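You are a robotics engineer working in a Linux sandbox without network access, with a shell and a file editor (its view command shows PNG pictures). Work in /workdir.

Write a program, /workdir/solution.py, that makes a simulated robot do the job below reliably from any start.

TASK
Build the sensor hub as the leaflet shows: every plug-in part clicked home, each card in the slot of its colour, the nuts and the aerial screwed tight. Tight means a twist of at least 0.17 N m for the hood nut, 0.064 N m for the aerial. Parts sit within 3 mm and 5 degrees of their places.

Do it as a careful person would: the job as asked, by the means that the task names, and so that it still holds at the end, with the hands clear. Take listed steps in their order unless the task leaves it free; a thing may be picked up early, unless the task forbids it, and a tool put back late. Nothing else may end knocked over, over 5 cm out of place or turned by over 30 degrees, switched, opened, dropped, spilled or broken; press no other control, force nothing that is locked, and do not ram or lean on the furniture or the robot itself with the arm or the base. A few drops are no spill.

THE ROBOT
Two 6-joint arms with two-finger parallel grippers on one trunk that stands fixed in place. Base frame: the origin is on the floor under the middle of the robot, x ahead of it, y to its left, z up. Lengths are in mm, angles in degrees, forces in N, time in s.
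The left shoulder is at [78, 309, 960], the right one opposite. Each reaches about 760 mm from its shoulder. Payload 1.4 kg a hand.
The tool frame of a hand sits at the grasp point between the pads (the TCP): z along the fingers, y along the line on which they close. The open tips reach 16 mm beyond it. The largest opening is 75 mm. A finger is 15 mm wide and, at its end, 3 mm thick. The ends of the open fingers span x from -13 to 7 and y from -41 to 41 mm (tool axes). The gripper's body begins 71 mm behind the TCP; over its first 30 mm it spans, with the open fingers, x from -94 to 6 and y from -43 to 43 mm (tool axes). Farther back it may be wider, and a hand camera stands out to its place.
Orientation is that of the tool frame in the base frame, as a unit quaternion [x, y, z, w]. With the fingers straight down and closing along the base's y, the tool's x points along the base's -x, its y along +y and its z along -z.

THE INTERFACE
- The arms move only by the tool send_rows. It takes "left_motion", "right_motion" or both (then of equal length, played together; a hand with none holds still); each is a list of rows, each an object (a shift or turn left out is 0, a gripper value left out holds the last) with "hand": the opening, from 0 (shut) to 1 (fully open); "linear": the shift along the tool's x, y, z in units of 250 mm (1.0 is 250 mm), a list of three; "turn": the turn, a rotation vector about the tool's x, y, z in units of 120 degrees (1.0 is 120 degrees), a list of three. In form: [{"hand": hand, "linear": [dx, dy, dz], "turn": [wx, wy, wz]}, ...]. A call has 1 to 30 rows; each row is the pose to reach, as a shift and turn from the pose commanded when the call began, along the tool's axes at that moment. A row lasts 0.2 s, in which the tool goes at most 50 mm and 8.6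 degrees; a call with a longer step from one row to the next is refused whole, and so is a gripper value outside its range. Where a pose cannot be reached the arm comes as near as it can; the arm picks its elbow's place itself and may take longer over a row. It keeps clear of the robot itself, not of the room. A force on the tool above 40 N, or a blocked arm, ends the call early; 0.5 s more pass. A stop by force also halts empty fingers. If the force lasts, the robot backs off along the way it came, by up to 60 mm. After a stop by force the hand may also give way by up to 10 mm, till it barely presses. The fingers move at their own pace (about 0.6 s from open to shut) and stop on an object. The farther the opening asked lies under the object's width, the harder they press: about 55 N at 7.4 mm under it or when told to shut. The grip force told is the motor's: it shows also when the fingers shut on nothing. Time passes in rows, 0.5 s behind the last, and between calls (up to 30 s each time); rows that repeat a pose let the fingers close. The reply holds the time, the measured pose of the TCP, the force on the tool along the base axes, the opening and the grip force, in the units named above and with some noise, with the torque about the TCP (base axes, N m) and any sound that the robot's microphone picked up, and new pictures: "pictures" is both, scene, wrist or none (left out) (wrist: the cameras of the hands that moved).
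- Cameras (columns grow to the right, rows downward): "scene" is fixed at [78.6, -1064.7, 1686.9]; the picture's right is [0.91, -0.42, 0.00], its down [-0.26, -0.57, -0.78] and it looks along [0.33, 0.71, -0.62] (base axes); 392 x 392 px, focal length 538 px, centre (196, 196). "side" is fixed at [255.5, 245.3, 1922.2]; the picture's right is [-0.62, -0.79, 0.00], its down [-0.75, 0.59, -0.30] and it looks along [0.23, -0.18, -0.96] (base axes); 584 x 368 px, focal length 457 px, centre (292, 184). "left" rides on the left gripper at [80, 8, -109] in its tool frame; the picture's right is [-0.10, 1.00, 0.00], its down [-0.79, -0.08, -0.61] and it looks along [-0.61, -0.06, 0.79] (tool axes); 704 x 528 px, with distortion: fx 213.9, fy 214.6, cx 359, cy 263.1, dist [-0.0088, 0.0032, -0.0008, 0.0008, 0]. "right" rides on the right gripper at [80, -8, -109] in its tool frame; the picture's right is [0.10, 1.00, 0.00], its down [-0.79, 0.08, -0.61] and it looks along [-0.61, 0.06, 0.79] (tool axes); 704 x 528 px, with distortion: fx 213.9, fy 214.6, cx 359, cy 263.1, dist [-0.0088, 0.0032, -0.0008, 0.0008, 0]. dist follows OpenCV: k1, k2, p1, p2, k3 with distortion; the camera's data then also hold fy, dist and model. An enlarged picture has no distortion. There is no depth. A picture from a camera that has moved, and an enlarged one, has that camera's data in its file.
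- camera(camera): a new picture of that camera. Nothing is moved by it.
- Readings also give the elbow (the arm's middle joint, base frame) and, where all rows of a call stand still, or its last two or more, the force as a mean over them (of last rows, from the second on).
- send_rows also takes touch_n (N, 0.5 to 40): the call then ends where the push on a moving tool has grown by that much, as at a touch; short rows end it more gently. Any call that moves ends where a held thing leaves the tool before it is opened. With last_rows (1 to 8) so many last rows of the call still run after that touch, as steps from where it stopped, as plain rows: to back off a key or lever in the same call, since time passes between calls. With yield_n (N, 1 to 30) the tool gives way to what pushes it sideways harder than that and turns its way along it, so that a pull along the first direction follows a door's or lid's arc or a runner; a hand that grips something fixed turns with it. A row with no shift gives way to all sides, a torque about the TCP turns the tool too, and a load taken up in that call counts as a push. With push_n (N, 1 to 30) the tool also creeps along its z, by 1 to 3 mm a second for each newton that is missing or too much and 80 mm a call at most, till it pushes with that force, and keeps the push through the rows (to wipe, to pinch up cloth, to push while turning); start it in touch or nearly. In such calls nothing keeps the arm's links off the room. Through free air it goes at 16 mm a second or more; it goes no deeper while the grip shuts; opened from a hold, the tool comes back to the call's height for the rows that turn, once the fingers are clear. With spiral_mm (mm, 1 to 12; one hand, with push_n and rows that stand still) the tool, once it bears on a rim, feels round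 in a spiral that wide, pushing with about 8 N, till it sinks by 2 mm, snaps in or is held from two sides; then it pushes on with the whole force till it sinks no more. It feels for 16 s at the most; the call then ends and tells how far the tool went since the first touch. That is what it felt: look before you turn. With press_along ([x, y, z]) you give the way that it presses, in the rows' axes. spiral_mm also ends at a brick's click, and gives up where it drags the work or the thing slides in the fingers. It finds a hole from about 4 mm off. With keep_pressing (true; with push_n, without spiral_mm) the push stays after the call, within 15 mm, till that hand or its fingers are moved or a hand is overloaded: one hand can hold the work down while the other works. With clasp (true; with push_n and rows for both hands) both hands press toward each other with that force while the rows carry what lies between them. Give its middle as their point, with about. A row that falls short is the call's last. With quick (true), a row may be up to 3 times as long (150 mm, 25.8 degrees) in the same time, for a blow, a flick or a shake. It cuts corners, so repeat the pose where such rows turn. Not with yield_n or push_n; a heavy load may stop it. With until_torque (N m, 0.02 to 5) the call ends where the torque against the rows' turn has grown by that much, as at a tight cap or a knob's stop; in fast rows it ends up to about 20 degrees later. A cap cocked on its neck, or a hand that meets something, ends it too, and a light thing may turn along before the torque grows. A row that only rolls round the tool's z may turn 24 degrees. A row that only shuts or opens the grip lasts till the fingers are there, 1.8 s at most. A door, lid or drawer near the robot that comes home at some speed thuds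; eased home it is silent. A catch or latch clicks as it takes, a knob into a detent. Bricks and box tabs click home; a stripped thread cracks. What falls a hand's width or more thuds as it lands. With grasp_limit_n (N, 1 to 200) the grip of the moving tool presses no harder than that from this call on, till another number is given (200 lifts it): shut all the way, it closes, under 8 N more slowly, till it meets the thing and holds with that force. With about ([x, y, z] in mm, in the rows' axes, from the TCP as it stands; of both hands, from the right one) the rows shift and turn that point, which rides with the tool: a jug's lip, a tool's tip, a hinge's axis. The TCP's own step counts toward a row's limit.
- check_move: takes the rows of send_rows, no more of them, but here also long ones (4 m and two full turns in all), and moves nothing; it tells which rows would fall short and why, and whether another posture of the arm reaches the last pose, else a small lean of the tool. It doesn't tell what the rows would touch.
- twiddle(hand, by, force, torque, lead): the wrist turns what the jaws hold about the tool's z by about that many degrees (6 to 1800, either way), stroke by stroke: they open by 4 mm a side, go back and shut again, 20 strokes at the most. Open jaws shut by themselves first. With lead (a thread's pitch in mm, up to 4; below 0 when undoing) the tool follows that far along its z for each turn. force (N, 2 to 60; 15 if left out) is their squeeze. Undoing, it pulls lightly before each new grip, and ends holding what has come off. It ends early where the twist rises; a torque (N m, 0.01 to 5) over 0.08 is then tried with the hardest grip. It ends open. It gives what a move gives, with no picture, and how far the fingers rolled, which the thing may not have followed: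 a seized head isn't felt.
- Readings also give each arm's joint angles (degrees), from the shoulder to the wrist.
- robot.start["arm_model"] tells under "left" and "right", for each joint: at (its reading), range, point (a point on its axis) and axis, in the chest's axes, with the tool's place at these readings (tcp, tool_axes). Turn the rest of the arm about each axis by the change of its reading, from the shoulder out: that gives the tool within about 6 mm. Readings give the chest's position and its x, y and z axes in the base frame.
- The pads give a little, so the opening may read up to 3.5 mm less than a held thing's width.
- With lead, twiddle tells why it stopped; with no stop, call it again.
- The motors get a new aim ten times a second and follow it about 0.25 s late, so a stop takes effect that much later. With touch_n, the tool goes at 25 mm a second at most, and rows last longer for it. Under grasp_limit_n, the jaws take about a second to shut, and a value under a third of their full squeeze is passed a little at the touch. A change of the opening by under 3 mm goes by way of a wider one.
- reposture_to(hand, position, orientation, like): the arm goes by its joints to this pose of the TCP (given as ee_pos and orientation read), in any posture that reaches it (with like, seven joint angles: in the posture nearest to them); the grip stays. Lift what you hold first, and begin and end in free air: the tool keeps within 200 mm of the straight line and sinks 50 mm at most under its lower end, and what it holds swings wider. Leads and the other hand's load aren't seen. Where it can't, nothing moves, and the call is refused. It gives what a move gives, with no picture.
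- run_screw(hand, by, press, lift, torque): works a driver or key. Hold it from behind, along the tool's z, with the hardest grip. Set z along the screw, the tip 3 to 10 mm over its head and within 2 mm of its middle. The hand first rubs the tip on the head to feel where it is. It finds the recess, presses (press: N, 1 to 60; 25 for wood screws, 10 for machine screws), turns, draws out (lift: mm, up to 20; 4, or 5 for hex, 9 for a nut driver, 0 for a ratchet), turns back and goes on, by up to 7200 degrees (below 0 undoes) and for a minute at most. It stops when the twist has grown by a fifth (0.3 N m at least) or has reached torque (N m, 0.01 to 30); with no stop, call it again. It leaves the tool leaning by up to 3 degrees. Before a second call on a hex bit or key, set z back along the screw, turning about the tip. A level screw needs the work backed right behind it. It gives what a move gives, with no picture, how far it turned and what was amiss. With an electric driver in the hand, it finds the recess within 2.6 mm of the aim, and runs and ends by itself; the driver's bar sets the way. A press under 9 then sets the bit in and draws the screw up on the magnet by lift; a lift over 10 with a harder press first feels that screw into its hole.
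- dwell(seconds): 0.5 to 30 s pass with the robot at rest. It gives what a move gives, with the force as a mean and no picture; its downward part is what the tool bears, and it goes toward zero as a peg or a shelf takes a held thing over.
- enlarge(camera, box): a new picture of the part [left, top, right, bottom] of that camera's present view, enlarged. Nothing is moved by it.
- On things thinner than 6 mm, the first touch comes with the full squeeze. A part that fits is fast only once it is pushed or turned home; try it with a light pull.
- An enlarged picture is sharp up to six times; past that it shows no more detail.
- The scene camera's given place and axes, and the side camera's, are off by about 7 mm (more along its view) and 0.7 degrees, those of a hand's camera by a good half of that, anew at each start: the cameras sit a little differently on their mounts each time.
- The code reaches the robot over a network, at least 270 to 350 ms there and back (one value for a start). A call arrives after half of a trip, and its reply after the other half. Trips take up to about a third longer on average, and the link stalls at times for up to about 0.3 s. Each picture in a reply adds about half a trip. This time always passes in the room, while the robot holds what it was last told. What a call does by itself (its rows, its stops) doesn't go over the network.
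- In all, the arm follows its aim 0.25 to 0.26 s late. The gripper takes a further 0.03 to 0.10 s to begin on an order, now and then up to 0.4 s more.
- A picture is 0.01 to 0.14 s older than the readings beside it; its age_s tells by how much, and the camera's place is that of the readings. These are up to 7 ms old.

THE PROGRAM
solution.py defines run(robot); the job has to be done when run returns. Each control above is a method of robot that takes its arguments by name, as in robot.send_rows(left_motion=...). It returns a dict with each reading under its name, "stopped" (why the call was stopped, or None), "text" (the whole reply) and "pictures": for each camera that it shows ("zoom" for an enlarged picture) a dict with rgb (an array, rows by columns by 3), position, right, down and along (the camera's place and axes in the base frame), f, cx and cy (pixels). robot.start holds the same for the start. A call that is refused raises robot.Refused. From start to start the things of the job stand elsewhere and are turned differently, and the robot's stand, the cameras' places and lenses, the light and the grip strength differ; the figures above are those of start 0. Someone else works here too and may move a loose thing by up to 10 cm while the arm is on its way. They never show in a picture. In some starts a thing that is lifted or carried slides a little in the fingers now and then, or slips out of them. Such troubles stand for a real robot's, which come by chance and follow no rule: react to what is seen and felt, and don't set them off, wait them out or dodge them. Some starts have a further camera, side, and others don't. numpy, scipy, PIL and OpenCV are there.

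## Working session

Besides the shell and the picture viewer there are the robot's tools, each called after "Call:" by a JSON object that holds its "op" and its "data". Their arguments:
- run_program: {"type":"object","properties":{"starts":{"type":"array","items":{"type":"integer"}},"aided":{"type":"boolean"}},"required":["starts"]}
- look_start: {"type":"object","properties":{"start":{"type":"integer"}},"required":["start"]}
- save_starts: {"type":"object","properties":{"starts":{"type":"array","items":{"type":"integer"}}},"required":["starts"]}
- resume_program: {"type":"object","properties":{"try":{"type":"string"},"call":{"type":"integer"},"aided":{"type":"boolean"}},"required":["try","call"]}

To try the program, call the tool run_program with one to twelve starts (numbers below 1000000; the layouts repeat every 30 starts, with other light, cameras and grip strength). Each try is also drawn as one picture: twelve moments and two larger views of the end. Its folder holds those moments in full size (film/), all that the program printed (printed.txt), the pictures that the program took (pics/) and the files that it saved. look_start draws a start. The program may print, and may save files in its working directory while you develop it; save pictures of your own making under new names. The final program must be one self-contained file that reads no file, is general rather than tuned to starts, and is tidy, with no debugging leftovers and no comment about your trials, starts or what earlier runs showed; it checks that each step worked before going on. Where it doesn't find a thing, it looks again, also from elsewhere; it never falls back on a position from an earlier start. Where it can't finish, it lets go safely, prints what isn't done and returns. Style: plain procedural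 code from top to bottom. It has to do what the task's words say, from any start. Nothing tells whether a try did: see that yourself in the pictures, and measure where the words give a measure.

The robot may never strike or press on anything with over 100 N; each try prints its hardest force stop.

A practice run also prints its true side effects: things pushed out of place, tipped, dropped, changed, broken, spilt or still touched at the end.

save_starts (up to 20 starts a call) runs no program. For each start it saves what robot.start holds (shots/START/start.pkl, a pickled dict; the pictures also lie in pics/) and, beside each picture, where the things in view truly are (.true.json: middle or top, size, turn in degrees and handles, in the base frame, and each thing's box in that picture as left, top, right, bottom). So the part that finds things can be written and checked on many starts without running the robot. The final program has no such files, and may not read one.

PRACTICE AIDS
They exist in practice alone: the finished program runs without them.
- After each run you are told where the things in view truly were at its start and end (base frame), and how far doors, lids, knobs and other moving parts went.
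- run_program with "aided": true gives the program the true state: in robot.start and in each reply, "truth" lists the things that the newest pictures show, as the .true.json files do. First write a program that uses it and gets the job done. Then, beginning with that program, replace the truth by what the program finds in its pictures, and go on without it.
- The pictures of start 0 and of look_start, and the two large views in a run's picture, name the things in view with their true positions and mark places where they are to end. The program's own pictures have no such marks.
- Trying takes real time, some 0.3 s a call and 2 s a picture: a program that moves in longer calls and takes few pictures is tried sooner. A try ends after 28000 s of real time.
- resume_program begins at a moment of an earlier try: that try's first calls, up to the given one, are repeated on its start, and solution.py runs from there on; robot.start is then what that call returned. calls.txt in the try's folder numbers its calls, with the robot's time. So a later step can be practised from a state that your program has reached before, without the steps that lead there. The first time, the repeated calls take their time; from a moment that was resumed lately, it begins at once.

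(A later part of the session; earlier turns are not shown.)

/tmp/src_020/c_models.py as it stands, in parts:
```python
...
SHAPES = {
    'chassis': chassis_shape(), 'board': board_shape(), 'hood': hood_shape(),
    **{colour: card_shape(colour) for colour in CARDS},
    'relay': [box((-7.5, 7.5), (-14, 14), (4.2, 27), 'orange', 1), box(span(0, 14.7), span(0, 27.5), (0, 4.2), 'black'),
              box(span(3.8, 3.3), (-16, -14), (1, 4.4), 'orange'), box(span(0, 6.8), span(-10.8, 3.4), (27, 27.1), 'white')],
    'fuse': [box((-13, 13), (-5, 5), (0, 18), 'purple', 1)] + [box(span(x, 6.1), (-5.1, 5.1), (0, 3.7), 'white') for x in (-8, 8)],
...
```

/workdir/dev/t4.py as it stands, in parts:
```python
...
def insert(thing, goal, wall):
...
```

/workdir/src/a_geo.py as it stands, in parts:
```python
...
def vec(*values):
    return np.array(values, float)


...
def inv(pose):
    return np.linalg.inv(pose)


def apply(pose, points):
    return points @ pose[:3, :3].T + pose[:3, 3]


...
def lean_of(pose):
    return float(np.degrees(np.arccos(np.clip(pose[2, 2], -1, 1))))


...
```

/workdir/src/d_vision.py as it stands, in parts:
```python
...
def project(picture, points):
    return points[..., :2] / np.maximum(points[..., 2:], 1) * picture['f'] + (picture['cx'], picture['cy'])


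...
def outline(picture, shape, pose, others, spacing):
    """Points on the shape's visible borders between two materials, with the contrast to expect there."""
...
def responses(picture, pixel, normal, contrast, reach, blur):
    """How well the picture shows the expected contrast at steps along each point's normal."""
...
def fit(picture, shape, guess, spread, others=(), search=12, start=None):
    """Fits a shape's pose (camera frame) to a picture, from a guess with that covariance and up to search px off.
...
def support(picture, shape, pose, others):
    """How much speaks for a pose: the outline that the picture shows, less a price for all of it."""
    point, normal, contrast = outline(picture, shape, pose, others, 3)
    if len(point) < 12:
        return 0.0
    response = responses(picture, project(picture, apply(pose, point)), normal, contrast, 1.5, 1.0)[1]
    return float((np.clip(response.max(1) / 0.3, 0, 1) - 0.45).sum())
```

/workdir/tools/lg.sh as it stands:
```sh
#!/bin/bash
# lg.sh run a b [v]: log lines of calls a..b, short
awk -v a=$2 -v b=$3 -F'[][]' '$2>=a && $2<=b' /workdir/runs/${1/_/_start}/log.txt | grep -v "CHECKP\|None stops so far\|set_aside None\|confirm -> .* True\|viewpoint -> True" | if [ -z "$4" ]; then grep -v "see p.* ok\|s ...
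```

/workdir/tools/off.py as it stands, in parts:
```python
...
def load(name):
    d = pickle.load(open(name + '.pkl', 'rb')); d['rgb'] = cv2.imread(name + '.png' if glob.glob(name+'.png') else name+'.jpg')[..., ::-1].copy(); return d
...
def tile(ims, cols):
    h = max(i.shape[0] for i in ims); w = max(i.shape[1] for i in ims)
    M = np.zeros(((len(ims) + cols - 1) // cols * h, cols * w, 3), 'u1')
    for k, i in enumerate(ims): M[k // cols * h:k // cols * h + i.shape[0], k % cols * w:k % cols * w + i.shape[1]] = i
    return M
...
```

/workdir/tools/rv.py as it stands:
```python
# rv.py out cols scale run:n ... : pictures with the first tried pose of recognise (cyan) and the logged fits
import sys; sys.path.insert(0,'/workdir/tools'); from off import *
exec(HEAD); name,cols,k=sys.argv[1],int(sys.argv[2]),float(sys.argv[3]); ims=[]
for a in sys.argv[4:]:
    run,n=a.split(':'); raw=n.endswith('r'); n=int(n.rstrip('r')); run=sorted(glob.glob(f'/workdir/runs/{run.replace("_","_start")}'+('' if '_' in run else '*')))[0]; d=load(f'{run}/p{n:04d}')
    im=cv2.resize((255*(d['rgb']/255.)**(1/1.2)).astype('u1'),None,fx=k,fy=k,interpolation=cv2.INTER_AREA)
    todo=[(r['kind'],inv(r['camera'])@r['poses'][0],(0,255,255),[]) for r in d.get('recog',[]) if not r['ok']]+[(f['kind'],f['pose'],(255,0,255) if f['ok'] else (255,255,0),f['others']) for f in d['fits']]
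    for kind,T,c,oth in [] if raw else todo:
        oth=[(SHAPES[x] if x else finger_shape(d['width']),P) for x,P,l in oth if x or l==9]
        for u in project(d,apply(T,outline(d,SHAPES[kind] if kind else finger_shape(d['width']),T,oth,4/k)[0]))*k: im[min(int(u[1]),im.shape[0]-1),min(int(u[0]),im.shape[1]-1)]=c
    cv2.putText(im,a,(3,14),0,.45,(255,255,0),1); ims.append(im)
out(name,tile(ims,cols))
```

```bash
cd /workdir; W=170 tools/lg.sh 023_72 262 316 | grep -v viewpoint; echo; W=170 tools/lg.sh 023_70 282 312
```

```text
[262] t533 pick -> True width 8.9
[262] t533 line_up right fuse goal [432.5 -100.1 767.7] y-91.1 l0.1
[265] t540 settle -> [0.7 1.4 0.2] F[-0 0 0]
[265] t540 line_up -> ['right'] [0.7 0 15.4 -0 0.1 0.2] q[34 44 84 51 91 -58]
[269] t546 settle -> [0.8 2.1 0.2] F[-0 0 0]
[270] t549 bear -> [1 2.1 0.1] F[2 1 3]
[270] t549 enter -> fuse True [-0.9 -0.5 2.1 -0.1 0.1 0.1]
[273] t560 push_home -> False [-0.7 -0.9 1.4 -0.2 0.1 0.1]
[280] t570 settle -> [0.5 1.3 0.4] F[-1 -1 0]
[281] t573 bear -> [1.1 4.5 0.4] F[1 0 2]
[281] t573 enter -> fuse True [-1 -0.1 4.5 0.1 0.4 0.1]
[284] t584 push_home -> False [-0.2 -1.2 0.3 -0.4 -0.1 0.1]
[291] t594 settle -> [1 3.4 1.3] F[-2 -1 0]
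[292] t597 bear -> [0.7 4.3 0.2] F[-2 -1 3]
[292] t597 enter -> fuse True [-0.5 0.4 4.3 -0.1 0 -0.2]
[295] t608 push_home -> False [1.2 -0.2 -0 -0.4 -0.3 -0.1]
[302] t617 settle -> [1.4 3.9 1.6] F[-1 -1 -2]
[303] t620 bear -> [1.2 1.1 0.2] F[0 1 1]
[303] t620 enter -> fuse True [0 0.4 1.1 0.2 0.1 0 ]
[306] t632 push_home -> False [-0.2 -0.3 0.1 -0.2 0.1 0 ]
[313] t641 settle -> [2.8 4.5 1.8] F[1 1 -0]
[314] t643 bear -> [0.8 3.7 0.1] F[-1 -1 5]
[314] t643 enter -> fuse True [-0.8 0.7 3.7 0.1 -0.1 0.1]
[316] > send_rows None heard: snap
[316] t651 push_home -> True [-0.4 -0.6 0.1 -0.2 -0.2 0.1]

[283] t573 settle -> [1.2 0.5 0.5] F[-4 -3 0]
[283] t573 line_up -> ['right'] [-0.8 -0.7 15.5 -0.5 0.1 -0.1] q[32 57 58 61 80 -51]
[287] t578 settle -> [1.9 4.2 0.7] F[1 1 -0]
[288] t581 bear -> [1 5.3 0.5] F[1 0 5]
[288] t581 enter -> relay True [0.7 0.7 5.3 0.3 0.1 -0.4]
[291] t592 push_home -> False [0.3 0 4.8 -0 -0.1 -0.2]
[298] t602 settle -> [2.6 3.9 1.5] F[2 -0 -0]
[299] t604 bear -> [2.4 4.6 0.6] F[-1 0 4]
[299] t604 enter -> relay True [0 2.3 4.6 0.6 0.2 -0.1]
[302] t616 push_home -> False [0.1 2.7 4.6 0.7 -0.1 -0.1]
[306] t620 settle -> [1.1 2.3 1.1] F[-0 0 -0]
[307] t624 bear -> [1.8 4.2 0.5] F[0 -0 3]
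[307] t624 enter -> relay True [0.3 1.8 4.2 0.4 0.2 0 ]
[308] > send_rows None heard: snap
[308] t627 push_home -> True [-0 0.7 -1.9 -0.1 -0 -0 ]
[310] t630 do_job -> relay DONE=True cpu 143
[310] t630 do_job ===== fuse [82 -3]
[310] t630 pick right fuse fit w10 open26 tilt0 at [328.5 -325.8 740 ] y89.9 l0.0 q[4 22 133 26 89 -81]
```

```bash
cd /workdir; export OMP_NUM_THREADS=1; sed -n '76,143p' src/c_models.py | cut -c1-190; W=150 tools/lg.sh 023_72 264 316 v | grep "see"; python3 tools/rv.py a 3 0.66 023_72:266 023_72:275 023_72:286 023_72:297 023_72:308 023_70:293
```

```text
# Where the plug-in parts go on the board, and the sockets' length, width, height, material and key.
PLACES = {'blue': [(-95, 20)], 'yellow': [(-67, 20)], 'red': [(-39, 20)],
          'relay': [(98, 38), (66, 38), (34, 38)], 'fuse': [(82, -3), (42, -3)],
          'flex': [(-96, -48), (-64, -48), (-32, -48), (0, -48)], 'terminal': [(32, -48), (64, -48), (96, -48)]}
SOCKETS = {'relay': (19.6, 32.6, 7, 'black', 3.8), 'fuse': (30.6, 14.6, 6, 'black', None),
           'flex': (28.6, 16.6, 4.2, 'cream', 5), 'terminal': (26.6, 18.6, 6, 'green', 5)}
PLATE = 16.7
PINS = [(-109, 58), (109, -12)]
STANDOFFS = [(x, y) for x in (-109, 0, 109) for y in (-58, 58)] + PINS[1:]
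POSTS = [(-125, 24), (125, 24)]


def board_shape():
    shape = [box((-115, 115), (-65, 65), (-1.6, 0), 'pcb'), box((-14, 8), (-11.5, 27.5), (0, 24.4), 'black', 1),
             box(span(-3, 18.5), span(8, 7.5), (24.4, 24.45), 'white')]
    shape += [rod(x, y, (0, 0.05), 7.7, 'gold') for x, y in PINS]
    shape += [box(span(x, 7.8), span(-31, 4.4), (0, 1), 'black') for x in range(-100, 100, 32)]
    for colour in CARDS:
        x, y = PLACES[colour][0]
        shape += [box(span(x, 18.6), span(y, 69.3), (0, 0.05), colour), box(span(x, 6.7), span(y, 40.4), (0, 7.4), 'black')]
        shape += [box(span(x, 7.9), span(y + side * 28.2, 7.3), (0, 20), 'white') for side in (-1, 1)]
    return shape + [body for kind in SOCKETS for x, y in PLACES[kind] for body in socket(x, y, *SOCKETS[kind])]


def chassis_shape():
    return ([box((-145, 145), (-75, 75), (4.5, PLATE - 1), 'table'), box((-145, 145), (-75, 75), (PLATE - 1, PLATE), 'metal', 0.5)]
            + [rod(x, y, (PLATE, PLATE + 9), 8.5, 'gold', 6, phase=0.5) for x, y in STANDOFFS]
            + [rod(x, y, (PLATE + 9, PLATE + 14.5), 3.7, 'post', 8) for x, y in PINS]
            + [rod(x, y, (PLATE, PLATE + 63.6), 11.2, 'post', 6, phase=0.5) for x, y in POSTS]
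            + [rod(x, y, (PLATE + 63.6, PLATE + 79.5), 6, 'post', 8) for x, y in POSTS])


def hood_shape():
    return [box((-138, 138), (-38, 47), (0, 65.4), 'hood', 1), box((-138, 138), (-47, 46.9), (7.2, 65.5), 'hood', 1),
            box(span(0, 53), span(0, 16), (65.5, 80.5), 'black', 1.5), box(span(-70, 67), span(-30, 14.7), (65.5, 65.55), 'white'),
            rod(75, 0, (65.5, 68), 12.2, 'gold', 6, phase=0.5), rod(75, 0, (68, 76.5), 5, 'gold', 8),
            *[rod(x, 0, (65.5, 65.55), 5.8, 'black') for x, _ in POSTS]]


SHAPES = {
    'chassis': chassis_shape(), 'board': board_shape(), 'hood': hood_shape(),
    **{colour: card_shape(colour) for colour in CARDS},
    'relay': [box((-7.5, 7.5), (-14, 14), (4.2, 27), 'orange', 1), box(span(0, 14.7), span(0, 27.5), (0, 4.2), 'black'),
              box(span(3.8, 3.3), (-16, -14), (1, 4.4), 'orange'), box(span(0, 6.8), span(-10.8, 3.4), (27, 27.1), 'white')],
    'fuse': [box((-13, 13), (-5, 5), (0, 18), 'purple', 1)] + [box(span(x, 6.1), (-5.1, 5.1), (0, 3.7), 'white') for x in (-8, 8)],
    'flex': [box((-12, 12), (-6, 6), (0, 12), 'cream', 1), box(span(5, 2.7), (-8, -6), (1, 4), 'cream'),
             box(span(-5.5, 9.8), (-0.2, 0.2), (12, 31.4), 'brown'), box(span(-5.5, 9.7), span(0, 3.9), (31.4, 38), 'black', 0.5)],
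    'terminal': [box((-11, 11), (-7, 7), (0, 18), 'green', 1), box(span(5, 3), (-9, -7), (1, 5), 'green')]
    + [box(span(x, 4), (-7.1, -7), (8.5, 13.5), 'black') for x in (-7.1, 0, 7.1)]
    + [rod(x, 1, (18, 18.2), 4.5, 'white') for x in (-7.1, 0, 7.1)],
    'nut': [rod(0, 0, (0, 11.5), 24, 'black', 20)],
    'aerial': [rod(0, 0, (0, 13.4), 15.2, 'gold'), rod(0, 0, (13.4, 28), 15.3, 'black'), rod(0, 0, (28, 34.5), 15.3, 'black', top=9.8),
               rod(0, 0, (34.5, 74), 9.8, 'black', top=8), rod(0, 0, (74, 76), 8, 'black', top=5)]}
CORNERS = {kind: np.concatenate([body['points'] for body in shape]) for kind, shape in SHAPES.items()}
MIDDLES = {kind: (points.min(0) + points.max(0)) / 2 for kind, points in CORNERS.items()}
COUNTS = {'chassis': 1, 'board': 1, 'hood': 1, **{kind: len(PLACES[kind]) for kind in PLACES}, 'nut': 2, 'aerial': 1}
SYMMETRY = {'fuse': 180, 'nut': 20, 'aerial': 20}
WRIST = [box((-76, -12), (-32, 32), (-205, -100), 'finger'), box((-140, -12), (-36, 36), (-205, -132), 'finger'),
         box((8, 66), (-22, 22), (-125, -80), 'finger'), box((64, 96), (-24, 24), (-126, -94), 'finger')]


def skin(shape):
    """Points on the surface of a shape, for finding how near something comes to it."""
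    cloud = []
    for body in shape:
        low, high = body['points'].min(0), body['points'].max(0)
        if high[2] - low[2] > 0.3:
            spacing = 2.5 if (high - low).max() < 100 else 5
[264] see p264 r board ok sh 0.82 chi 3 srch 18 d [-0.2 -0.2 -1.8 -0.4 -0.1 -0.2] sd [0.6 0.2 1 0.2 0.2 0.2] 0.9s
[264] see p264 r chassis ok sh 0.91 chi 8 srch 13 d [-0.5 0.5 -1 0 0.1 0.2] sd [0.6 0.2 1 0.2 0.2 0.2] 0.3s
[264] see p264 r fuse ok sh 0.89 chi 1 srch 24 d [0.3 0 1.2 -0.4 -0.8 1.2] sd [3.4 0.6 5.3 3.3 6 3.4] 0.2s
[266] see p266 r board ok sh 0.70 chi 6 srch 14 d [0.6 0.3 -1.2 0 -0.1 -0.2] sd [0.6 0.3 0.9 0.2 0.2 0.2] 0.8s
[266] see p266 r chassis ok sh 0.87 chi 4 srch 12 d [-0 0.4 -0.4 -0.1 0 0 ] sd [0.5 0.3 0.8 0.2 0.2 0.2] 0.3s
[266] see p266 r fuse ok sh 0.89 chi 6 srch 25 d [-2.1 -0.4 -2.2 0.5 1.6 -1.7] sd [3.6 0.9 5.8 4.4 18.4 3.8] 0.2s
[275] see p275 r board ok sh 0.71 chi 19 srch 13 d [-1.2 -1.3 0.5 -0.1 -0.1 0 ] sd [0.5 0.3 0.9 0.2 0.2 0.2] 0.4s
[275] see p275 r chassis ok sh 0.89 chi 3 srch 11 d [-0.2 -0 -0 -0.1 -0 0.2] sd [0.5 0.3 0.8 0.2 0.2 0.2] 0.1s
[275] see p275 r fuse ok sh 0.94 chi 2 srch 24 d [-1.7 -0.2 -2.2 0.2 1.1 0.3] sd [3.5 0.6 5.6 3.3 7.6 3.3] 0.1s
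[286] see p286 r board ok sh 0.72 chi 2 srch 14 d [-0.8 -0.6 -0.6 0 -0.1 0 ] sd [0.5 0.3 0.9 0.2 0.2 0.2] 0.5s
[286] see p286 r chassis ok sh 0.89 chi 2 srch 12 d [-0.2 0.1 -0.5 -0.1 -0 0.1] sd [0.5 0.3 0.8 0.2 0.2 0.2] 0.2s
[286] see p286 r fuse ok sh 0.93 chi 4 srch 23 d [-0.3 0.7 -0.3 3.4 3.2 -1.1] sd [3.7 1.3 5.9 6.3 26.2 4.4] 0.1s
[297] see p297 r board ok sh 0.72 chi 1 srch 13 d [0.2 0.2 -0.5 0.1 -0.1 -0.1] sd [0.5 0.3 0.9 0.2 0.2 0.2] 0.4s
[297] see p297 r chassis ok sh 0.77 chi 6 srch 12 d [0.5 0.3 -0.1 -0 -0 -0 ] sd [0.5 0.3 0.8 0.2 0.2 0.2] 0.1s
[297] see p297 r fuse ok sh 0.96 chi 2 srch 22 d [-1.6 0.2 -1.8 2.3 2.6 -0.3] sd [3.7 1.1 6.1 5.7 26.1 4.2] 0.1s
[308] see p308 r board ok sh 0.72 chi 1 srch 14 d [-0.5 -0.4 -0.4 -0 -0.1 0.1] sd [0.5 0.3 0.9 0.2 0.2 0.2] 0.4s
[308] see p308 r chassis ok sh 0.87 chi 2 srch 12 d [0.2 -0 -0.3 -0.1 0 0 ] sd [0.5 0.3 0.8 0.2 0.2 0.2] 0.1s
[308] see p308 r fuse ok sh 0.97 chi 16 srch 22 d [-1.8 -0.5 -1.5 0.9 5.8 1.5] sd [2.8 0.6 5.8 3.3 5 3.2] 0.1s
```

View /workdir/v/a.png

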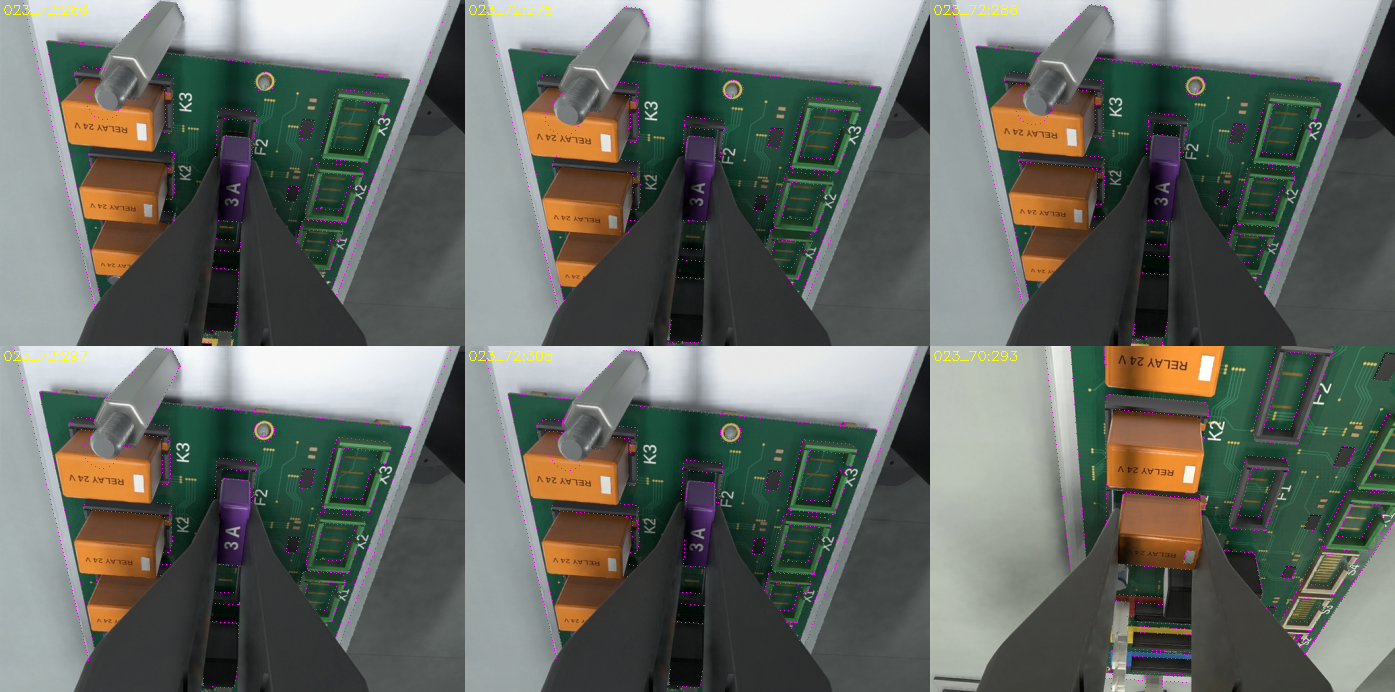

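```bash
cd /workdir; grep -l "spiral" dev/*.py /tmp/src_020/* 2>/dev/null; grep -al "spiral\|first touch" runs/*/log.txt runs/*/calls.txt runs/*/printed.txt 2>/dev/null | head; grep -ah "first touch\|spiral" runs/*/log.txt runs/*/printed.txt 2>/dev/null | cut -c1-260 | head -20; sed -n '/^def socket/,/^$/p' src/c_models.py
```

```text
def socket(x, y, length, width, height, material, key=None):
    xs, ys = span(x, length), span(y, width)
    fronts = [xs] if key is None else [(xs[0], x + key - 2.1), (x + key + 2.1, xs[1])]
    return [wall((xs[0], xs[0] + 2), ys, height, material, (0, 1)),
            wall((xs[1] - 2, xs[1]), ys, height, material, (0, -1)),
            wall(xs, (ys[1] - 2, ys[1]), height, material, (1, -1))] + [
        wall(part, (ys[0], ys[0] + 2), height, material, (1, 1)) for part in fronts]
```

```bash
cd /workdir; W=190 tools/lg.sh 023_76 214 305 | grep -v "viewpoint\|settle\|recog"; echo; W=190 tools/lg.sh 023_77 296 322
```

```text
[215] t431 line_up -> ['left'] [-0.1 2.2 13.6 0 0.1 0.3] q[38 67 38 64 73 -50]
[222] t443 bear -> [3.3 6.5 0.1] F[2 -1 5]
[222] t443 enter -> relay False [-2.4 -2.3 6.5 -0 -0 -0 ]
[230] t458 bear -> [2.7 4.7 0.4] F[-5 5 4]
[230] t458 enter -> relay True [-1.8 -2 4.7 -0.2 0.3 0.1]
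[233] > send_rows stopped in row 11 (left hand): the arm was blocked
[233] t468 push_home -> False [0.7 -1.7 6.3 -0.3 -0.7 0.5]
[236] see p236 l relay NO sh 0.84 chi 35 srch 19 d [-1.7 -0.6 -0.5 -0.6 9.6 -1.6] sd [3.2 0.4 2 1.9 2.2 2 ] 0.2s
[242] t484 bear -> [0.9 3.4 0.6] F[2 -1 7]
[242] t484 enter -> relay True [0.4 0.8 3.4 -0.1 -0.3 0.5]
[245] t495 push_home -> False [2.3 0.9 3.3 -0 -1.5 0.5]
[251] t505 bear -> [1.3 2.4 0.4] F[-0 2 5]
[251] t505 enter -> relay True [0 -0.6 2.4 -0.1 0.3 0.2]
[252] > send_rows stopped in row 9 (left hand): the force on the tool passed its limit at 40 N (the readings are from after the stop)
[255] t516 push_home -> False [-0.7 -0.3 0.9 -0.1 0.5 -0.5]
[257] see p257 l board NO sh 0.64 chi 128 srch 19 d [-0.1 -0.4 4.3 -0 -2 0.1] sd [0.8 0.3 0.5 0.2 0.2 0.2] 1.2s
[257] see p257 l board NO sh 0.64 chi 136 srch 200 d [-0.5 -0.3 3.4 0.2 -1.9 0.2] sd [0.8 0.3 0.5 0.2 0.2 0.2] 1.3s
[257] t518 set_aside relay
[257] t518 put_down left [570.5 -19.1 740 ] y-30.0 l0.0
[259] see p259 l relay NO sh 0.79 chi 76 srch 29 d [6.6 0.4 -0.2 0.1 -16.9 0.7] sd [2.5 0.4 2 1.9 1.9 1.9] 0.1s
[261] t532 bear -> [26.5 -2.4 1.3] F[1 -1 12]
[264] t535 pick right relay fit w15 open31 tilt28 at [546.4 -6.4 739.9] y-28.8 l0.0 q[29 63 58 32 75 -30]
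[269] t550 lose relay [546 -7 753]
[269] t550 confirm -> relay False
[271] t550 pick -> False width 31.0
[271] t550 pick right relay fit w15 open31 tilt28 at [589.9 -80.1 739.9] y-102.8 l0.0 q[26 65 53 36 106 33]
[280] t566 pick -> False width 31.0
[280] t566 pick right relay fit w28 open44 tilt28 at [590.6 -81.2 739.9] y-103.3 l0.1 q[19 73 36 52 66 -55]
[282] t570 lose relay [590 -81 753]
[282] t570 confirm -> relay False
[283] t570 pick -> False width 44.2
[288] see p288 r chassis NO sh 0.65 chi -1 srch 17 d [-6.7 0.9 3.1 0.5 -0.5 -0.4] sd [1.1 0.3 1.1 0.2 0.2 0.1] 0.2s
[288] see p288 r board NO sh 0.77 chi 109 srch 18 d [-10.7 -2.1 3.2 0.1 -1.4 -1.7] sd [1.3 0.4 1.1 0.3 0.2 0.2] 0.3s
[289] t580 pick right relay fit w28 open44 tilt28 at [593 -82.5 740 ] y-102.6 l0.0 q[19 75 33 54 66 -56]
[291] t586 lose relay [592 -82 754]
[291] t586 confirm -> relay False
[292] t586 pick -> False width 43.8
[297] see p297 r board NO sh 0.41 chi -1 srch 12 d [-7.4 -1.3 0.2 -1.3 -1.5 -0.1] sd [1.4 0.6 1.3 0.3 0.3 0.2] 0.3s
[298] t596 pick right relay fit w28 open44 tilt28 at [593.4 -85.1 740 ] y-102.2 l0.0 q[19 74 34 53 65 -57]
[302] t605 lose relay [592 -85 754]
[302] t605 confirm -> relay False
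[304] t605 pick -> False width 43.8
[305] > reposture_to stopped (right hand): the force on the tool passed its limit at 40 N (the readings are from after the stop)

[299] t623 settle -> [1.6 4.2 1.5] F[0 -0 0]
[299] t623 line_up -> ['right', 'left'] [1.2 0.9 32.2 0.3 -0 1.5] q[47 56 48 55 104 44]
[306] t633 settle -> [0.4 4.6 0.9] F[-1 -1 0]
[307] > send_rows None right hand out of reach, approached as far as the arm can: row 1 (row 1: the arm would meet the other arm; short by 4.0 mm and 1.0 degrees)
[307] t634 bear -> [0.4 24.6 0.9] F[-0 -1 -0]
[307] t634 feel_round from [-0.3 0.3 24.6]
[309] > send_rows None right hand out of reach, approached as far as the arm can: row 7 (row 7: the arm would meet the other arm; short by 8.0 mm and 2.0 degrees)
[309] t637 enter -> yellow False [-7.5 -3.5 24.9 -1.5 0.9 0.4]
[311] > send_rows None right hand out of reach, approached as far as the arm can: row 1 (row 1: the arm would meet the other arm; short by 6.0 mm and 1.0 degrees)
[315] > send_rows None right hand out of reach, approached as far as the arm can: row 1 (row 1: the arm would meet the other arm; short by 6.0 mm and 1.0 degrees)
[315] t645 settle -> [8.6 9.2 1.6] F[-0 -1 1]
[317] > send_rows None right hand out of reach, approached as far as the arm can: row 1 (row 1: the arm would meet the other arm; short by 6.0 mm and 0.0 degrees)
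[317] t647 bear -> [8.7 27.2 1.5] F[-0 0 1]
[317] t647 feel_round from [0.3 8.7 27.2]
[319] > send_rows None right hand out of reach, approached as far as the arm can: row 8 (row 8: the arm would meet the other arm; short by 5.0 mm and 1.0 degrees)
[319] t650 enter -> yellow False [-13.4 -7.2 23.1 -2.1 2 0.8]
[320] REFUSED reposture_to it found no way there; nothing moved
```

```bash
cd /workdir; export OMP_NUM_THREADS=1; for a in "70 345 352" "70 394 399" "72 80 86" "72 251 256" "73 246 250" "73 308 313" "78 68 73"; do set -- $a; W=170 tools/lg.sh 023_$1 $2 $3 v | grep -v "viewpoint\|see.*chassis\|see.*board\|see.*hood"; done; python3 tools/rv.py a 4 0.5 023_70:346 023_70:348 023_70:396 023_72:82 023_72:253 023_73:248 023_73:310 023_78:70  2>&1 | tail -1
```

```text
[345] t695 do_job -> fuse DONE=True cpu 149
[345] t695 do_job ===== flex [-96 -48]
[345] t695 pick right flex fit w12 open28 tilt0 at [343.2 -250.3 740 ] y69.0 l0.1 q[16 30 122 30 89 -47]
[348] t710 lose flex [344 -251 759]
[348] t710 confirm -> flex False
[350] recog p350 flex 12 no [343 -249 740] 0.6s
[350] t710 pick -> False width 28.2
[350] t710 pick right flex fit w12 open28 tilt36 at [635.8 -69.6 740 ] y6.4 l0.1 q[23 74 40 32 99 19]
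[352] see p352 r flex ok sh 0.72 chi 7 srch 6 d [-4.4 0.8 4.4 0.6 -3.4 0.5] sd [4.6 0.6 4.1 1.6 1.6 1.6] 0.1s
[394] see p394 l flex ok sh 0.76 chi 2 srch 6 d [-1.6 -0 -5.3 -1.6 -1.1 1.2] sd [3 0.7 8.2 1.6 1.6 1.6] 0.1s
[394] t805 pick left flex fit w12 open28 tilt0 at [334.1 175 740 ] y-103.5 l0.1 q[33 28 124 27 90 -74]
[396] t812 lose flex [333 175 759]
[396] t812 confirm -> flex False
[397] t812 pick -> False width 27.6
[397] t812 lose flex [672 -239 759]
[397] t812 lose flex [678 -317 759]
[80] see p80 l relay ok sh 0.87 chi 1 srch 6 d [-0.5 1.5 -4.1 -0.7 1.2 0 ] sd [0.8 2.5 4.8 1.9 1.9 1.9] 0.1s
[80] t158 pick left flex fit w24 open40 tilt0 at [401 62 740] y142.0 l0.1 q[28 49 88 49 89 82]
[82] t164 lose flex [402 63 759]
[82] t164 confirm -> flex False
[84] recog p84 flex 12 no [402 61 740] 1.3s
[84] t164 pick -> False width 40.3
[84] t164 pick right terminal fit w22 open38 tilt10 at [483.3 -3.1 740 ] y76.5 l0.0 q[35 65 52 55 99 45]
[253] t520 lose fuse [550 -192 749]
[253] t520 confirm -> fuse False
[255] see p255 r fuse ok sh 0.89 chi 2 srch 6 d [-1 0.1 -1.5 -0.5 2.9 -0.2] sd [2.8 0.8 8 3.2 3.3 3.2] 0.1s
[255] recog p255 fuse 12 YES [557 -199 749] -73 0 0.4s
[255] t520 pick -> False width 26.1
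[255] t520 pick right fuse fit w10 open26 tilt0 at [556.6 -199.2 740 ] y-72.6 l0.0 q[17 61 61 57 91 -94]
[246] t500 pick -> False width 48.3
[246] t500 pick left blue carry w32 open48 tilt20 at [353.1 236.9 739.9] y-10.1 l68.2 q[14 22 130 6 93 1]
[248] t505 lose blue [373 233 748]
[248] t505 confirm -> blue False
[249] t505 pick -> False width 48.3
[310] t633 lose yellow [443 212 749]
[310] t633 confirm -> yellow False
[312] see p312 l yellow ok sh 0.88 chi 0 srch 6 d [1.5 -0.1 -0.8 -0 -0 -0 ] sd [2.1 0.3 1.1 0.7 0.8 0.7] 0.1s
[312] recog p312 yellow 12 YES [442 199 749] 73 72 1.0s
[312] t633 pick -> False width 47.9
[312] t633 pick left yellow fit w32 open48 tilt37 at [433.9 180 742.4] y72.9 l72.4 q[-4 65 70 66 63 58]
[70] t137 lose flex [448 -31 759]
[70] t137 confirm -> flex False
[72] recog p72 flex 12 no [453 -29 740] 1.2s
[72] t137 pick -> False width 28.4
[72] t137 pick left flex fit w24 open40 tilt0 at [461 124 740] y91.2 l0.1 q[22 58 67 53 91 22]
FileNotFoundError: [Errno 2] No such file or directory: '/workdir/runs/023_start70/p0346.pkl'
```

```bash
cd /workdir; export OMP_NUM_THREADS=1; cat tools/off.py; cat > tools/cv.py <<'E'
# cv.py out cols scale run:n ... : pictures with what the state expected (from the nearest earlier 'pick' log) are not drawn; raw only
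E
rm tools/cv.py; python3 tools/rv.py a 4 0.5 023_70:348 023_70:350 023_70:396 023_72:82 023_72:84 023_72:253 023_73:310 023_78:70  2>&1 | tail -1
```

```text
import numpy as np, cv2, pickle, sys, json, glob
from scipy.spatial.transform import Rotation as Rot
np.set_printoptions(precision=2, suppress=True, linewidth=200)
def load(name):
    d = pickle.load(open(name + '.pkl', 'rb')); d['rgb'] = cv2.imread(name + '.png' if glob.glob(name+'.png') else name+'.jpg')[..., ::-1].copy(); return d
def Kof(d): return np.array([[d['f'], 0, d['cx']], [0, d.get('fy', d['f']), d['cy']], [0, 0, 1.]])
def pnp(d, P, U):
    ok, r, t = cv2.solvePnP(np.array(P, float), np.array(U, float), Kof(d), None, flags=cv2.SOLVEPNP_SQPNP)
    r, t = cv2.solvePnPRefineLM(np.array(P, float), np.array(U, float), Kof(d), None, r, t)
    R = cv2.Rodrigues(r)[0]; t = t.ravel()
    q = (np.array(P) @ R.T + t) @ Kof(d).T
    print('pnp res', np.abs(q[:, :2] / q[:, 2:] - U).max())
    return R, t
def rect(d, R, t, xr, yr, s, z=0, grid=10, gain=1.0):
    X, Y = np.meshgrid(np.arange(xr[0], xr[1], 1 / s), np.arange(yr[1], yr[0], -1 / s))
    q = (np.stack([X, Y, 0 * X + z], -1) @ R.T + t) @ Kof(d).T
    im = cv2.remap(d['rgb'], (q[..., 0] / q[..., 2]).astype('f4'), (q[..., 1] / q[..., 2]).astype('f4'), cv2.INTER_CUBIC)
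    im = (255 * (im / 255.) ** (1 / gain)).astype('u1')
    if grid:
        for x in range(int(np.ceil(xr[0] / grid)) * grid, int(xr[1]), grid):
            cv2.putText(im, str(x), (int((x - xr[0]) * s) - 8, 10), 0, 0.35, (255, 0, 255), 1)
            for y in range(int(np.ceil(yr[0] / grid)) * grid, int(yr[1]), grid):
                cv2.drawMarker(im, (int(round((x - xr[0]) * s)), int(round((yr[1] - y) * s))), (255, 0, 255), cv2.MARKER_CROSS, 5)
        for y in range(int(np.ceil(yr[0] / grid)) * grid, int(yr[1]), grid):
            cv2.putText(im, str(y), (0, int((yr[1] - y) * s) + 4), 0, 0.35, (255, 0, 255), 1)
    return im
def out(name, im): cv2.imwrite('/workdir/v/' + name + '.png', np.ascontiguousarray(im[..., ::-1]))
def tile(ims, cols):
    h = max(i.shape[0] for i in ims); w = max(i.shape[1] for i in ims)
    M = np.zeros(((len(ims) + cols - 1) // cols * h, cols * w, 3), 'u1')
    for k, i in enumerate(ims): M[k // cols * h:k // cols * h + i.shape[0], k % cols * w:k % cols * w + i.shape[1]] = i
    return M
def src(*names):
    return '\n'.join(open('/workdir/' + n).read() for n in names)
def overlay(G, d, shape, pose, others=(), gain=1.4, k=1):
    im = (255 * (d['rgb'] / 255.) ** (1 / gain)).astype('u1')
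    im = cv2.resize(im, None, fx=k, fy=k, interpolation=cv2.INTER_CUBIC) if k != 1 else im.copy()
    p, n, c = G['outline'](d, shape, pose, others, 4)
    for u in G['project'](d, G['apply'](pose, p)) * k:
        cv2.circle(im, (int(u[0]), int(u[1])), 0 if k == 1 else 1, (255, 0, 255), -1)
    return im
def campose(d):
    T = np.eye(4); M = np.stack([d['right'], d['down'], d['along']], 1); T[:3, :3] = Rot.from_matrix(M).as_matrix(); T[:3, 3] = d['position']; return T
def calibrate(G, make, P, views, free, rounds=3, slack=(20, 20, 20, 5, 5, 5), others=None, hold=None):
    """views: list of [pic, pose]; refines P[free]"""
    for it in range(rounds):
        m = make(P); data = []
        for i, v in enumerate(views):
            v[1], sh, _, _ = G['fit'](v[0], m, v[1], np.diag(np.square(hold or slack)), v[2] if len(v) > 2 else (), 12 if it == 0 else 6)
            data.append(G['fit'].last)
            if it == rounds - 1: print('share %.2f' % sh, end=' ')
        def pts(m, idt):
            ident, off = idt
            return np.array([m[int(i)]['points'][int(a)] * (1 - u) + m[int(i)]['points'][int(b)] * u for i, a, b, u in ident]) + off
        def res(m, poses): return [((G['project'](v[0], G['apply'](T, pts(m, dd[4]))) - dd[2]) * dd[1]).sum(1) for v, T, dd in zip(views, poses, data)]
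        poses = [v[1] for v in views]; r0 = np.concatenate(res(m, poses)); w = np.concatenate([dd[3] for dd in data])
        J = [(np.concatenate(res(make({**P, k: P[k] + .01}), poses)) - r0) / .01 for k in free]
        base = [pts(m, dd[4]) for dd in data]; ofs = np.cumsum([0] + [len(b) for b in base])
        for i, (v, dd) in enumerate(zip(views, data)):
            for e in np.eye(6):
                col = np.zeros(len(r0)); col[ofs[i]:ofs[i + 1]] = (((G['project'](v[0], G['apply'](v[1] @ G['from_twist'](.01 * e), base[i])) - dd[2]) * dd[1]).sum(1) - r0[ofs[i]:ofs[i + 1]]) / .01; J.append(col)
        J = np.array(J).T; pri = np.r_[np.ones(len(free)) * .5, np.tile(1 / np.square(hold or slack), len(views))]
        H = (J.T * w) @ J + np.diag(pri); x = -np.linalg.solve(H, (J.T * w) @ r0)
        for k, dx in zip(free, x): P[k] += dx
        for i, v in enumerate(views): v[1] = v[1] @ G['from_twist'](x[len(free) + 6 * i:][:6])
    sd = np.sqrt(np.diag(np.linalg.inv(H)))
    print(); print(', '.join(f'{k}={P[k]:.2f}' + ('?' if s > .25 else '') for k, s in zip(free, sd)))

def logged(G, run, kind, least=.6):
    """views [picture, pose, others] of the logged fits of a kind"""
    V = []
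    for folder in sorted(glob.glob(f'/workdir/runs/{run}*')):
      for n in sorted(glob.glob(folder + '/p[0-9]*.pkl')):
        for f in pickle.load(open(n, 'rb'))['fits']:
            if f['kind'] == kind and f['share'] > least:
                d = load(n[:-4]); d['name'] = n[14:-4]
                V.append([d, f['pose'], [(G['SHAPES'][a] if a else G['finger_shape'](d['width']), T) for a, T, l in f['others'] if a or l == 9]])
    return V
HEAD = src('src/a_geo.py', 'src/b_arm.py', 'src/c_models.py', 'src/d_vision.py')
```

View /workdir/v/a.png

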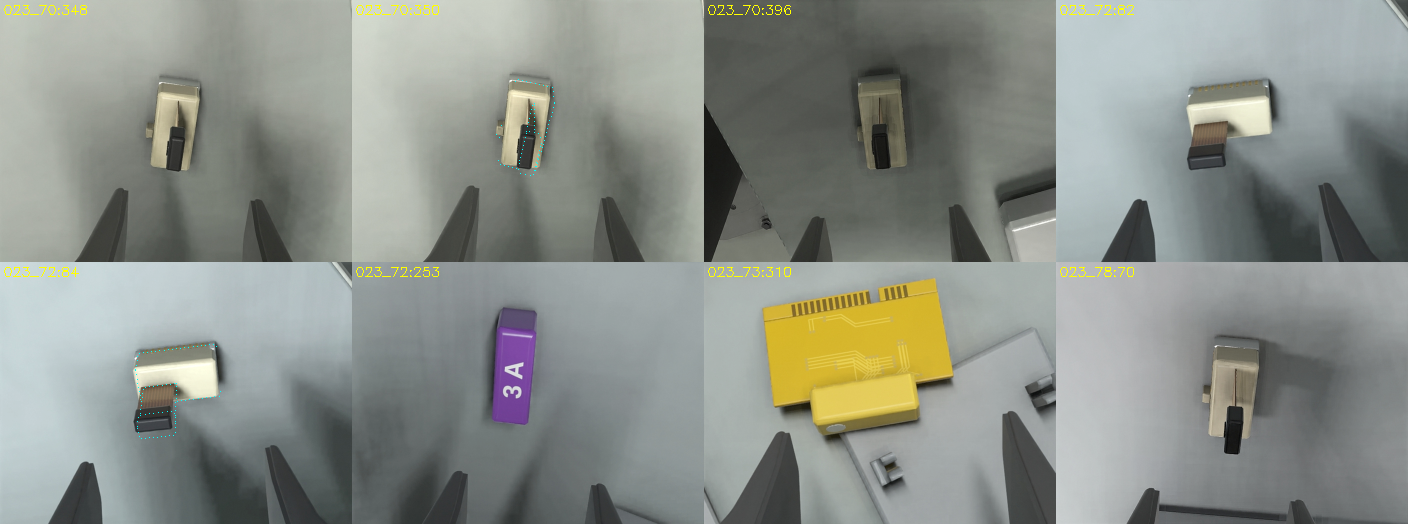

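```bash
cd /workdir; cat src/d_vision.py
```

```text
# ---------------------------------------------------------------- fitting a shape to a picture

def features(rgb):
    """Brightness and two colour ratios, all logarithmic, so that shade and colour cast only shift them."""
    r, g, b = np.moveaxis(np.log(np.asarray(rgb, np.float32) + 10), -1, 0)
    return np.stack([0.15 * (r + g + b), r - g, b - g], -1)


TINTS = features(list(COLOURS.values()))


def project(picture, points):
    return points[..., :2] / np.maximum(points[..., 2:], 1) * picture['f'] + (picture['cx'], picture['cy'])


def rays(picture, pixels):
    flat = (pixels - vec(picture['cx'], picture['cy'])) / picture['f']
    return np.concatenate([flat, np.ones(flat.shape[:-1] + (1,))], -1)


def sample(image, pixels):
    where = (pixels - 0.5).astype(np.float32)
    return cv2.remap(image, where[..., 0], where[..., 1], cv2.INTER_LINEAR, borderMode=cv2.BORDER_REPLICATE)


def in_frame(picture, pixels, border=3):
    height, width = picture['rgb'].shape[:2]
    return ((pixels > border) & (pixels < (width - border, height - border))).all(-1)


def cast(picture, scene, pixels):
    """Depth and material at the pixels, for a list of shapes with their poses in the camera's frame."""
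    ray = rays(picture, pixels)
    depth, material = np.full(len(ray), np.inf), np.zeros(len(ray), int)
    for shape, pose in scene:
        eye = inv(pose)[:3, 3]
        local = ray @ pose[:3, :3]
        for body in shape:
            corners = project(picture, apply(pose, body['points']))
            near = np.flatnonzero(((pixels >= corners.min(0)) & (pixels <= corners.max(0))).all(1))
            if len(near):
                rate = local[near] @ body['planes'][:, :3].T + 1e-12
                t = -(body['planes'][:, :3] @ eye + body['planes'][:, 3]) / rate
                enter = np.where(rate < 0, t, 0).max(1)
                hit = (enter < np.where(rate > 0, t, np.inf).min(1)) & (enter < depth[near])
                depth[near[hit]], material[near[hit]] = enter[hit], body['material']
    return depth, material


def outline(picture, shape, pose, others, spacing):
    """Points on the shape's visible borders between two materials, with the contrast to expect there."""
    eye = inv(pose)[:3, 3]
    found = []
    for index, body in enumerate(shape):
        a, b, one, other = body['edges'].T
        points, normals = body['points'], body['planes'][:, :3]
        facing = normals @ eye + body['planes'][:, 3] > 0
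        corners = project(picture, apply(pose, points))
        counts = np.clip(np.linalg.norm(corners[a] - corners[b], axis=1) / spacing, 1, 150).astype(int)
        counts *= facing[one] != facing[other]
        edge = np.repeat(np.arange(len(a)), counts)
        along = (np.arange(len(edge)) - np.repeat(counts.cumsum() - counts, counts) + 0.5) / counts[edge]
        run = points[b[edge]] - points[a[edge]]
        point = points[a[edge]] + along[:, None] * run
        outward = normals[one[edge]] + normals[other[edge]]
        across = unit(np.cross(point - eye, run))
        across *= np.sign((across * outward).sum(1, keepdims=True))
        found.append((point, point + body['radius'] * (across - outward), across,
                      np.stack([0 * edge + index, a[edge], b[edge], along], 1)))
    sharp, point, across, ident = map(np.concatenate, zip(*found))
    seen = apply(pose, sharp)
    pixel = project(picture, seen)
    normal = unit(project(picture, apply(pose, sharp + 0.1 * across)) - pixel)
    keep = in_frame(picture, pixel) & (seen[:, 2] > 20)
    point, seen, pixel, normal, ident, sharp = point[keep], seen[keep], pixel[keep], normal[keep], ident[keep], sharp[keep]
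    depth, material = cast(picture, [(shape, pose), *others], np.concatenate([pixel - normal, pixel + normal]))
    depth, material = depth.reshape(2, -1), material.reshape(2, -1)
    own = np.array([body['material'] for body in shape])[ident[:, 0].astype(int)]
    keep = (depth.min(0) > seen[:, 2] - 1.5 - 4 * seen[:, 2] / picture['f']) & (material[0] == own)
    keep &= (material[0] != material[1]) & (material[1] != MATERIALS.index('finger'))
    outline.ident = (ident[keep], (point - sharp)[keep])
    return point[keep], normal[keep], (TINTS[material[1]] - TINTS[material[0]])[keep]


def smoothed(picture, blur):
    if ('smooth', blur) not in picture:
        picture['smooth', blur] = cv2.GaussianBlur(features(picture['rgb']), (0, 0), blur)
    return picture['smooth', blur]


def responses(picture, pixel, normal, contrast, reach, blur):
    """How well the picture shows the expected contrast at steps along each point's normal."""
    step = max(0.5, blur / 2)
    offsets = np.arange(-np.ceil(reach / step), np.ceil(reach / step) + 1) * step
    line = pixel[:, None] + offsets[:, None] * normal[:, None]
    gap, image = (0.7 + blur) * normal[:, None], smoothed(picture, blur)
    sideways = gap[..., ::-1] * (1.5, -1.5)
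    change = sum(sample(image, line + gap + k * sideways) - sample(image, line - gap + k * sideways)
                 for k in (-1, 0, 1)) / 3
    size = np.linalg.norm(contrast, axis=1)[:, None]
    along = (change * contrast[:, None]).sum(2) / size
    agreement = np.clip(along / (np.linalg.norm(change, axis=2) + 1e-6), 0, 1)
    return offsets, along * agreement ** 2 / size


def best_shift(picture, pixel, normal, contrast, reach):
    """The shift of the whole outline in the picture at which most of it meets an edge."""
    stride = max(1.5, reach / 25)
    offsets, response = responses(picture, pixel, normal, contrast, reach, 1.5)
    response = maximum_filter1d(np.clip(response, 0, 0.35), 2 * round(stride) + 1)
    shifts = np.stack(np.meshgrid(*[np.arange(-reach, reach + 1, stride)] * 2), -1).reshape(-1, 2)
    shifts = shifts[np.linalg.norm(shifts, axis=1) <= reach]
    column = np.rint((normal @ shifts.T - offsets[0]) / (offsets[1] - offsets[0])).astype(int)
    votes = np.take_along_axis(response, np.clip(column, 0, len(offsets) - 1), 1).mean(0)
    return shifts[np.argmax(votes * (1 - 0.15 * (shifts ** 2).sum(1) / reach ** 2))]


def fit(picture, shape, guess, spread, others=(), search=12, start=None):
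    """Fits a shape's pose (camera frame) to a picture, from a guess with that covariance and up to search px off.

    Gives the pose, the share of the outline that was found, the measured twist from the guess and its covariance."""
    pose, share, information, prior = guess if start is None else start, 0.0, np.zeros((6, 6)), np.linalg.inv(spread)
    for width in [width for width, beyond in ((0, 12), (24, 60), (12, 9)) if search > beyond] + [6, 3, 2]:
        point, normal, contrast = outline(picture, shape, pose, others, 4 if 0 < width < 6 else 7)
        if len(point) < 12:
            share = 0.0
            break
        pixel = project(picture, apply(pose, point))
        if width == 0:
            offsets = (normal @ best_shift(picture, pixel, normal, contrast, search))[:, None]
            strength, width = np.ones_like(offsets), 6
        else:
            steps, response = responses(picture, pixel, normal, contrast, width + 1.5, np.clip(width / 8, 0.7, 1.5))
            left, middle, right = response[:, :-2], response[:, 1:-1], response[:, 2:]
            peak = (middle > left) & (middle >= right) & (middle > 0.07) & (middle > 0.25 * response.max(1)[:, None])
            offsets = steps[1:-1] + (steps[1] - steps[0]) * np.clip(
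                (right - left) / (2 * (2 * middle - left - right) + 1e-9), -1, 1)
            strength = peak * np.minimum(middle, 0.4) / 0.4
        rate = np.stack([((project(picture, apply(pose @ from_twist(0.01 * e), point)) - pixel) * normal).sum(1)
                         for e in np.eye(6)], 1) * 100
        change, before = np.zeros(6), twist(inv(guess) @ pose)
        for sigma in width * vec(1, 0.7, 0.5, 0.4, 0.3, 0.3):
            weight = strength * (np.exp(-0.5 * ((offsets - (rate @ change)[:, None]) / sigma) ** 2) if offsets.shape[1] > 1 else 1)
            total = weight.sum(1)
            wanted = (weight * offsets).sum(1) / (total + 1e-9)
            trust = total / (total + 0.1) / max(1, len(point) / 40) / max(0.5, width / 4) ** 2
            information = (rate.T * trust) @ rate
            change = np.linalg.solve(information + prior, (rate.T * trust) @ wanted - prior @ before)
        pose = pose @ from_twist(change)
        share = float(((strength > 0) & (np.abs(offsets - (rate @ change)[:, None]) < 1.5)).any(1).mean())
        fit.last = (point, normal, pixel + wanted[:, None] * normal, total / (total + 0.1), outline.ident)
    noise, moved = np.linalg.inv(information + 1e-4 * np.eye(6)), twist(inv(guess) @ pose)
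    return pose, share, moved + noise @ prior @ moved, noise + (shape_error(pose, point) if share else 0)


def shape_error(pose, points):
    """The covariance that small faults of a shape add to a fit: they tell most on a small thing's distance and tilt."""
    middle, small = points.mean(0), (33 / max(25, norm(np.ptp(points, axis=0)))) ** 2
    turns = np.hstack([np.cross(middle, np.radians(np.eye(3))), np.eye(3)]) * (0.1 + 3 * small)
    seen = apply(pose, points)
    area = cv2.contourArea(cv2.convexHull((seen[:, :2] / seen[:, 2:] * seen[:, 2].mean()).astype(np.float32)))
    away = np.pad(middle - inv(pose)[:3, 3], (0, 3)) * (0.005 + 14 / max(area, 330))
    return turns.T @ turns + np.outer(away, away) + np.diag(vec(0.15, 0.15, 0.15, 0, 0, 0) ** 2)


def support(picture, shape, pose, others):
    """How much speaks for a pose: the outline that the picture shows, less a price for all of it."""
    point, normal, contrast = outline(picture, shape, pose, others, 3)
    if len(point) < 12:
        return 0.0
    response = responses(picture, project(picture, apply(pose, point)), normal, contrast, 1.5, 1.0)[1]
    return float((np.clip(response.max(1) / 0.3, 0, 1) - 0.45).sum())
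```

```bash
cd /workdir; export OMP_NUM_THREADS=1; sed -n 1,22p src/c_models.py | cut -c1-200; cat > ana/flex.py <<'E'
import sys; sys.path.insert(0,'/workdir/tools'); from off import *
exec(HEAD); ims=[]
for a in ['023_start70/p0350','023_start72/p0084','023_start78/p0072']:
    d=load('/workdir/runs/'+a); r=d['recog'][0]; best=[]
    for P in r['poses']:
        if lean_of(P)>1: continue
        ax=np.kron(np.eye(2),P[:3,:3]); g=inv(r['camera'])@P
        T,sh,_,_=fit(d,SHAPES['flex'],g,ax.T@np.diag(vec(10,10,4,2,2,10)**2)@ax,(),8*d['f']/g[2,3]); best.append((support(d,SHAPES['flex'],T,()),sh,T))
    s,sh,T=max(best,key=lambda x:x[0]); print(a,[(round(s),round(h,2)) for s,h,_ in best])
    p,n,c=outline(d,SHAPES['flex'],T,(),3); R=responses(d,project(d,apply(T,p)),n,c,1.5,1.)[1].max(1)
    im=cv2.resize(d['rgb'],None,fx=2,fy=2,interpolation=cv2.INTER_CUBIC); U=project(d,apply(T,p))*2
    for u,v in zip(U,R): cv2.circle(im,(int(u[0]),int(u[1])),2,(0,255,0) if v>.3 else (255,255,0) if v>.135 else (255,0,0),-1)
    m=U.mean(0).astype(int); ims.append(im[max(0,m[1]-260):m[1]+260,m[0]-230:m[0]+230])
out('a',tile(ims,3))
E
python3 ana/flex.py
```

```text
# ---------------------------------------------------------------- shapes of the things

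COLOURS = {
    'table': (140, 146, 144), 'pcb': (25, 85, 58), 'cream': (190, 182, 150), 'green': (55, 150, 70),
    'black': (28, 28, 30), 'white': (200, 200, 195), 'gold': (185, 145, 50), 'metal': (165, 165, 178),
    'post': (120, 122, 118), 'blue': (35, 90, 180), 'yellow': (210, 175, 35), 'red': (180, 40, 40),
    'orange': (215, 105, 30), 'purple': (115, 40, 160), 'hood': (50, 80, 120), 'brown': (90, 55, 30),
    'finger': (40, 40, 40)}
MATERIALS = list(COLOURS)
CARDS = ('blue', 'yellow', 'red')


def solid(points, material, radius=0.0):
    """A convex body: its corners, face planes, edges with their two faces, and edge radius."""
    points = np.array(points, float)
    hull = ConvexHull(points)
    planes, face = np.unique(hull.equations.round(5) + 0.0, axis=0, return_inverse=True)
    edges = [[*(set(corners) & set(hull.simplices[j])), face[i], face[j]]
             for i, corners in enumerate(hull.simplices) for j in hull.neighbors[i] if face[i] < face[j]]
    return {'points': points, 'planes': planes, 'edges': np.array(edges), 'radius': radius,
023_start70/p0350 [(53, 0.59), (2, 0.52)]
023_start72/p0084 [(56, 0.6), (-22, 0.3)]
023_start78/p0072 [(50, 0.58), (7, 0.45)]
```

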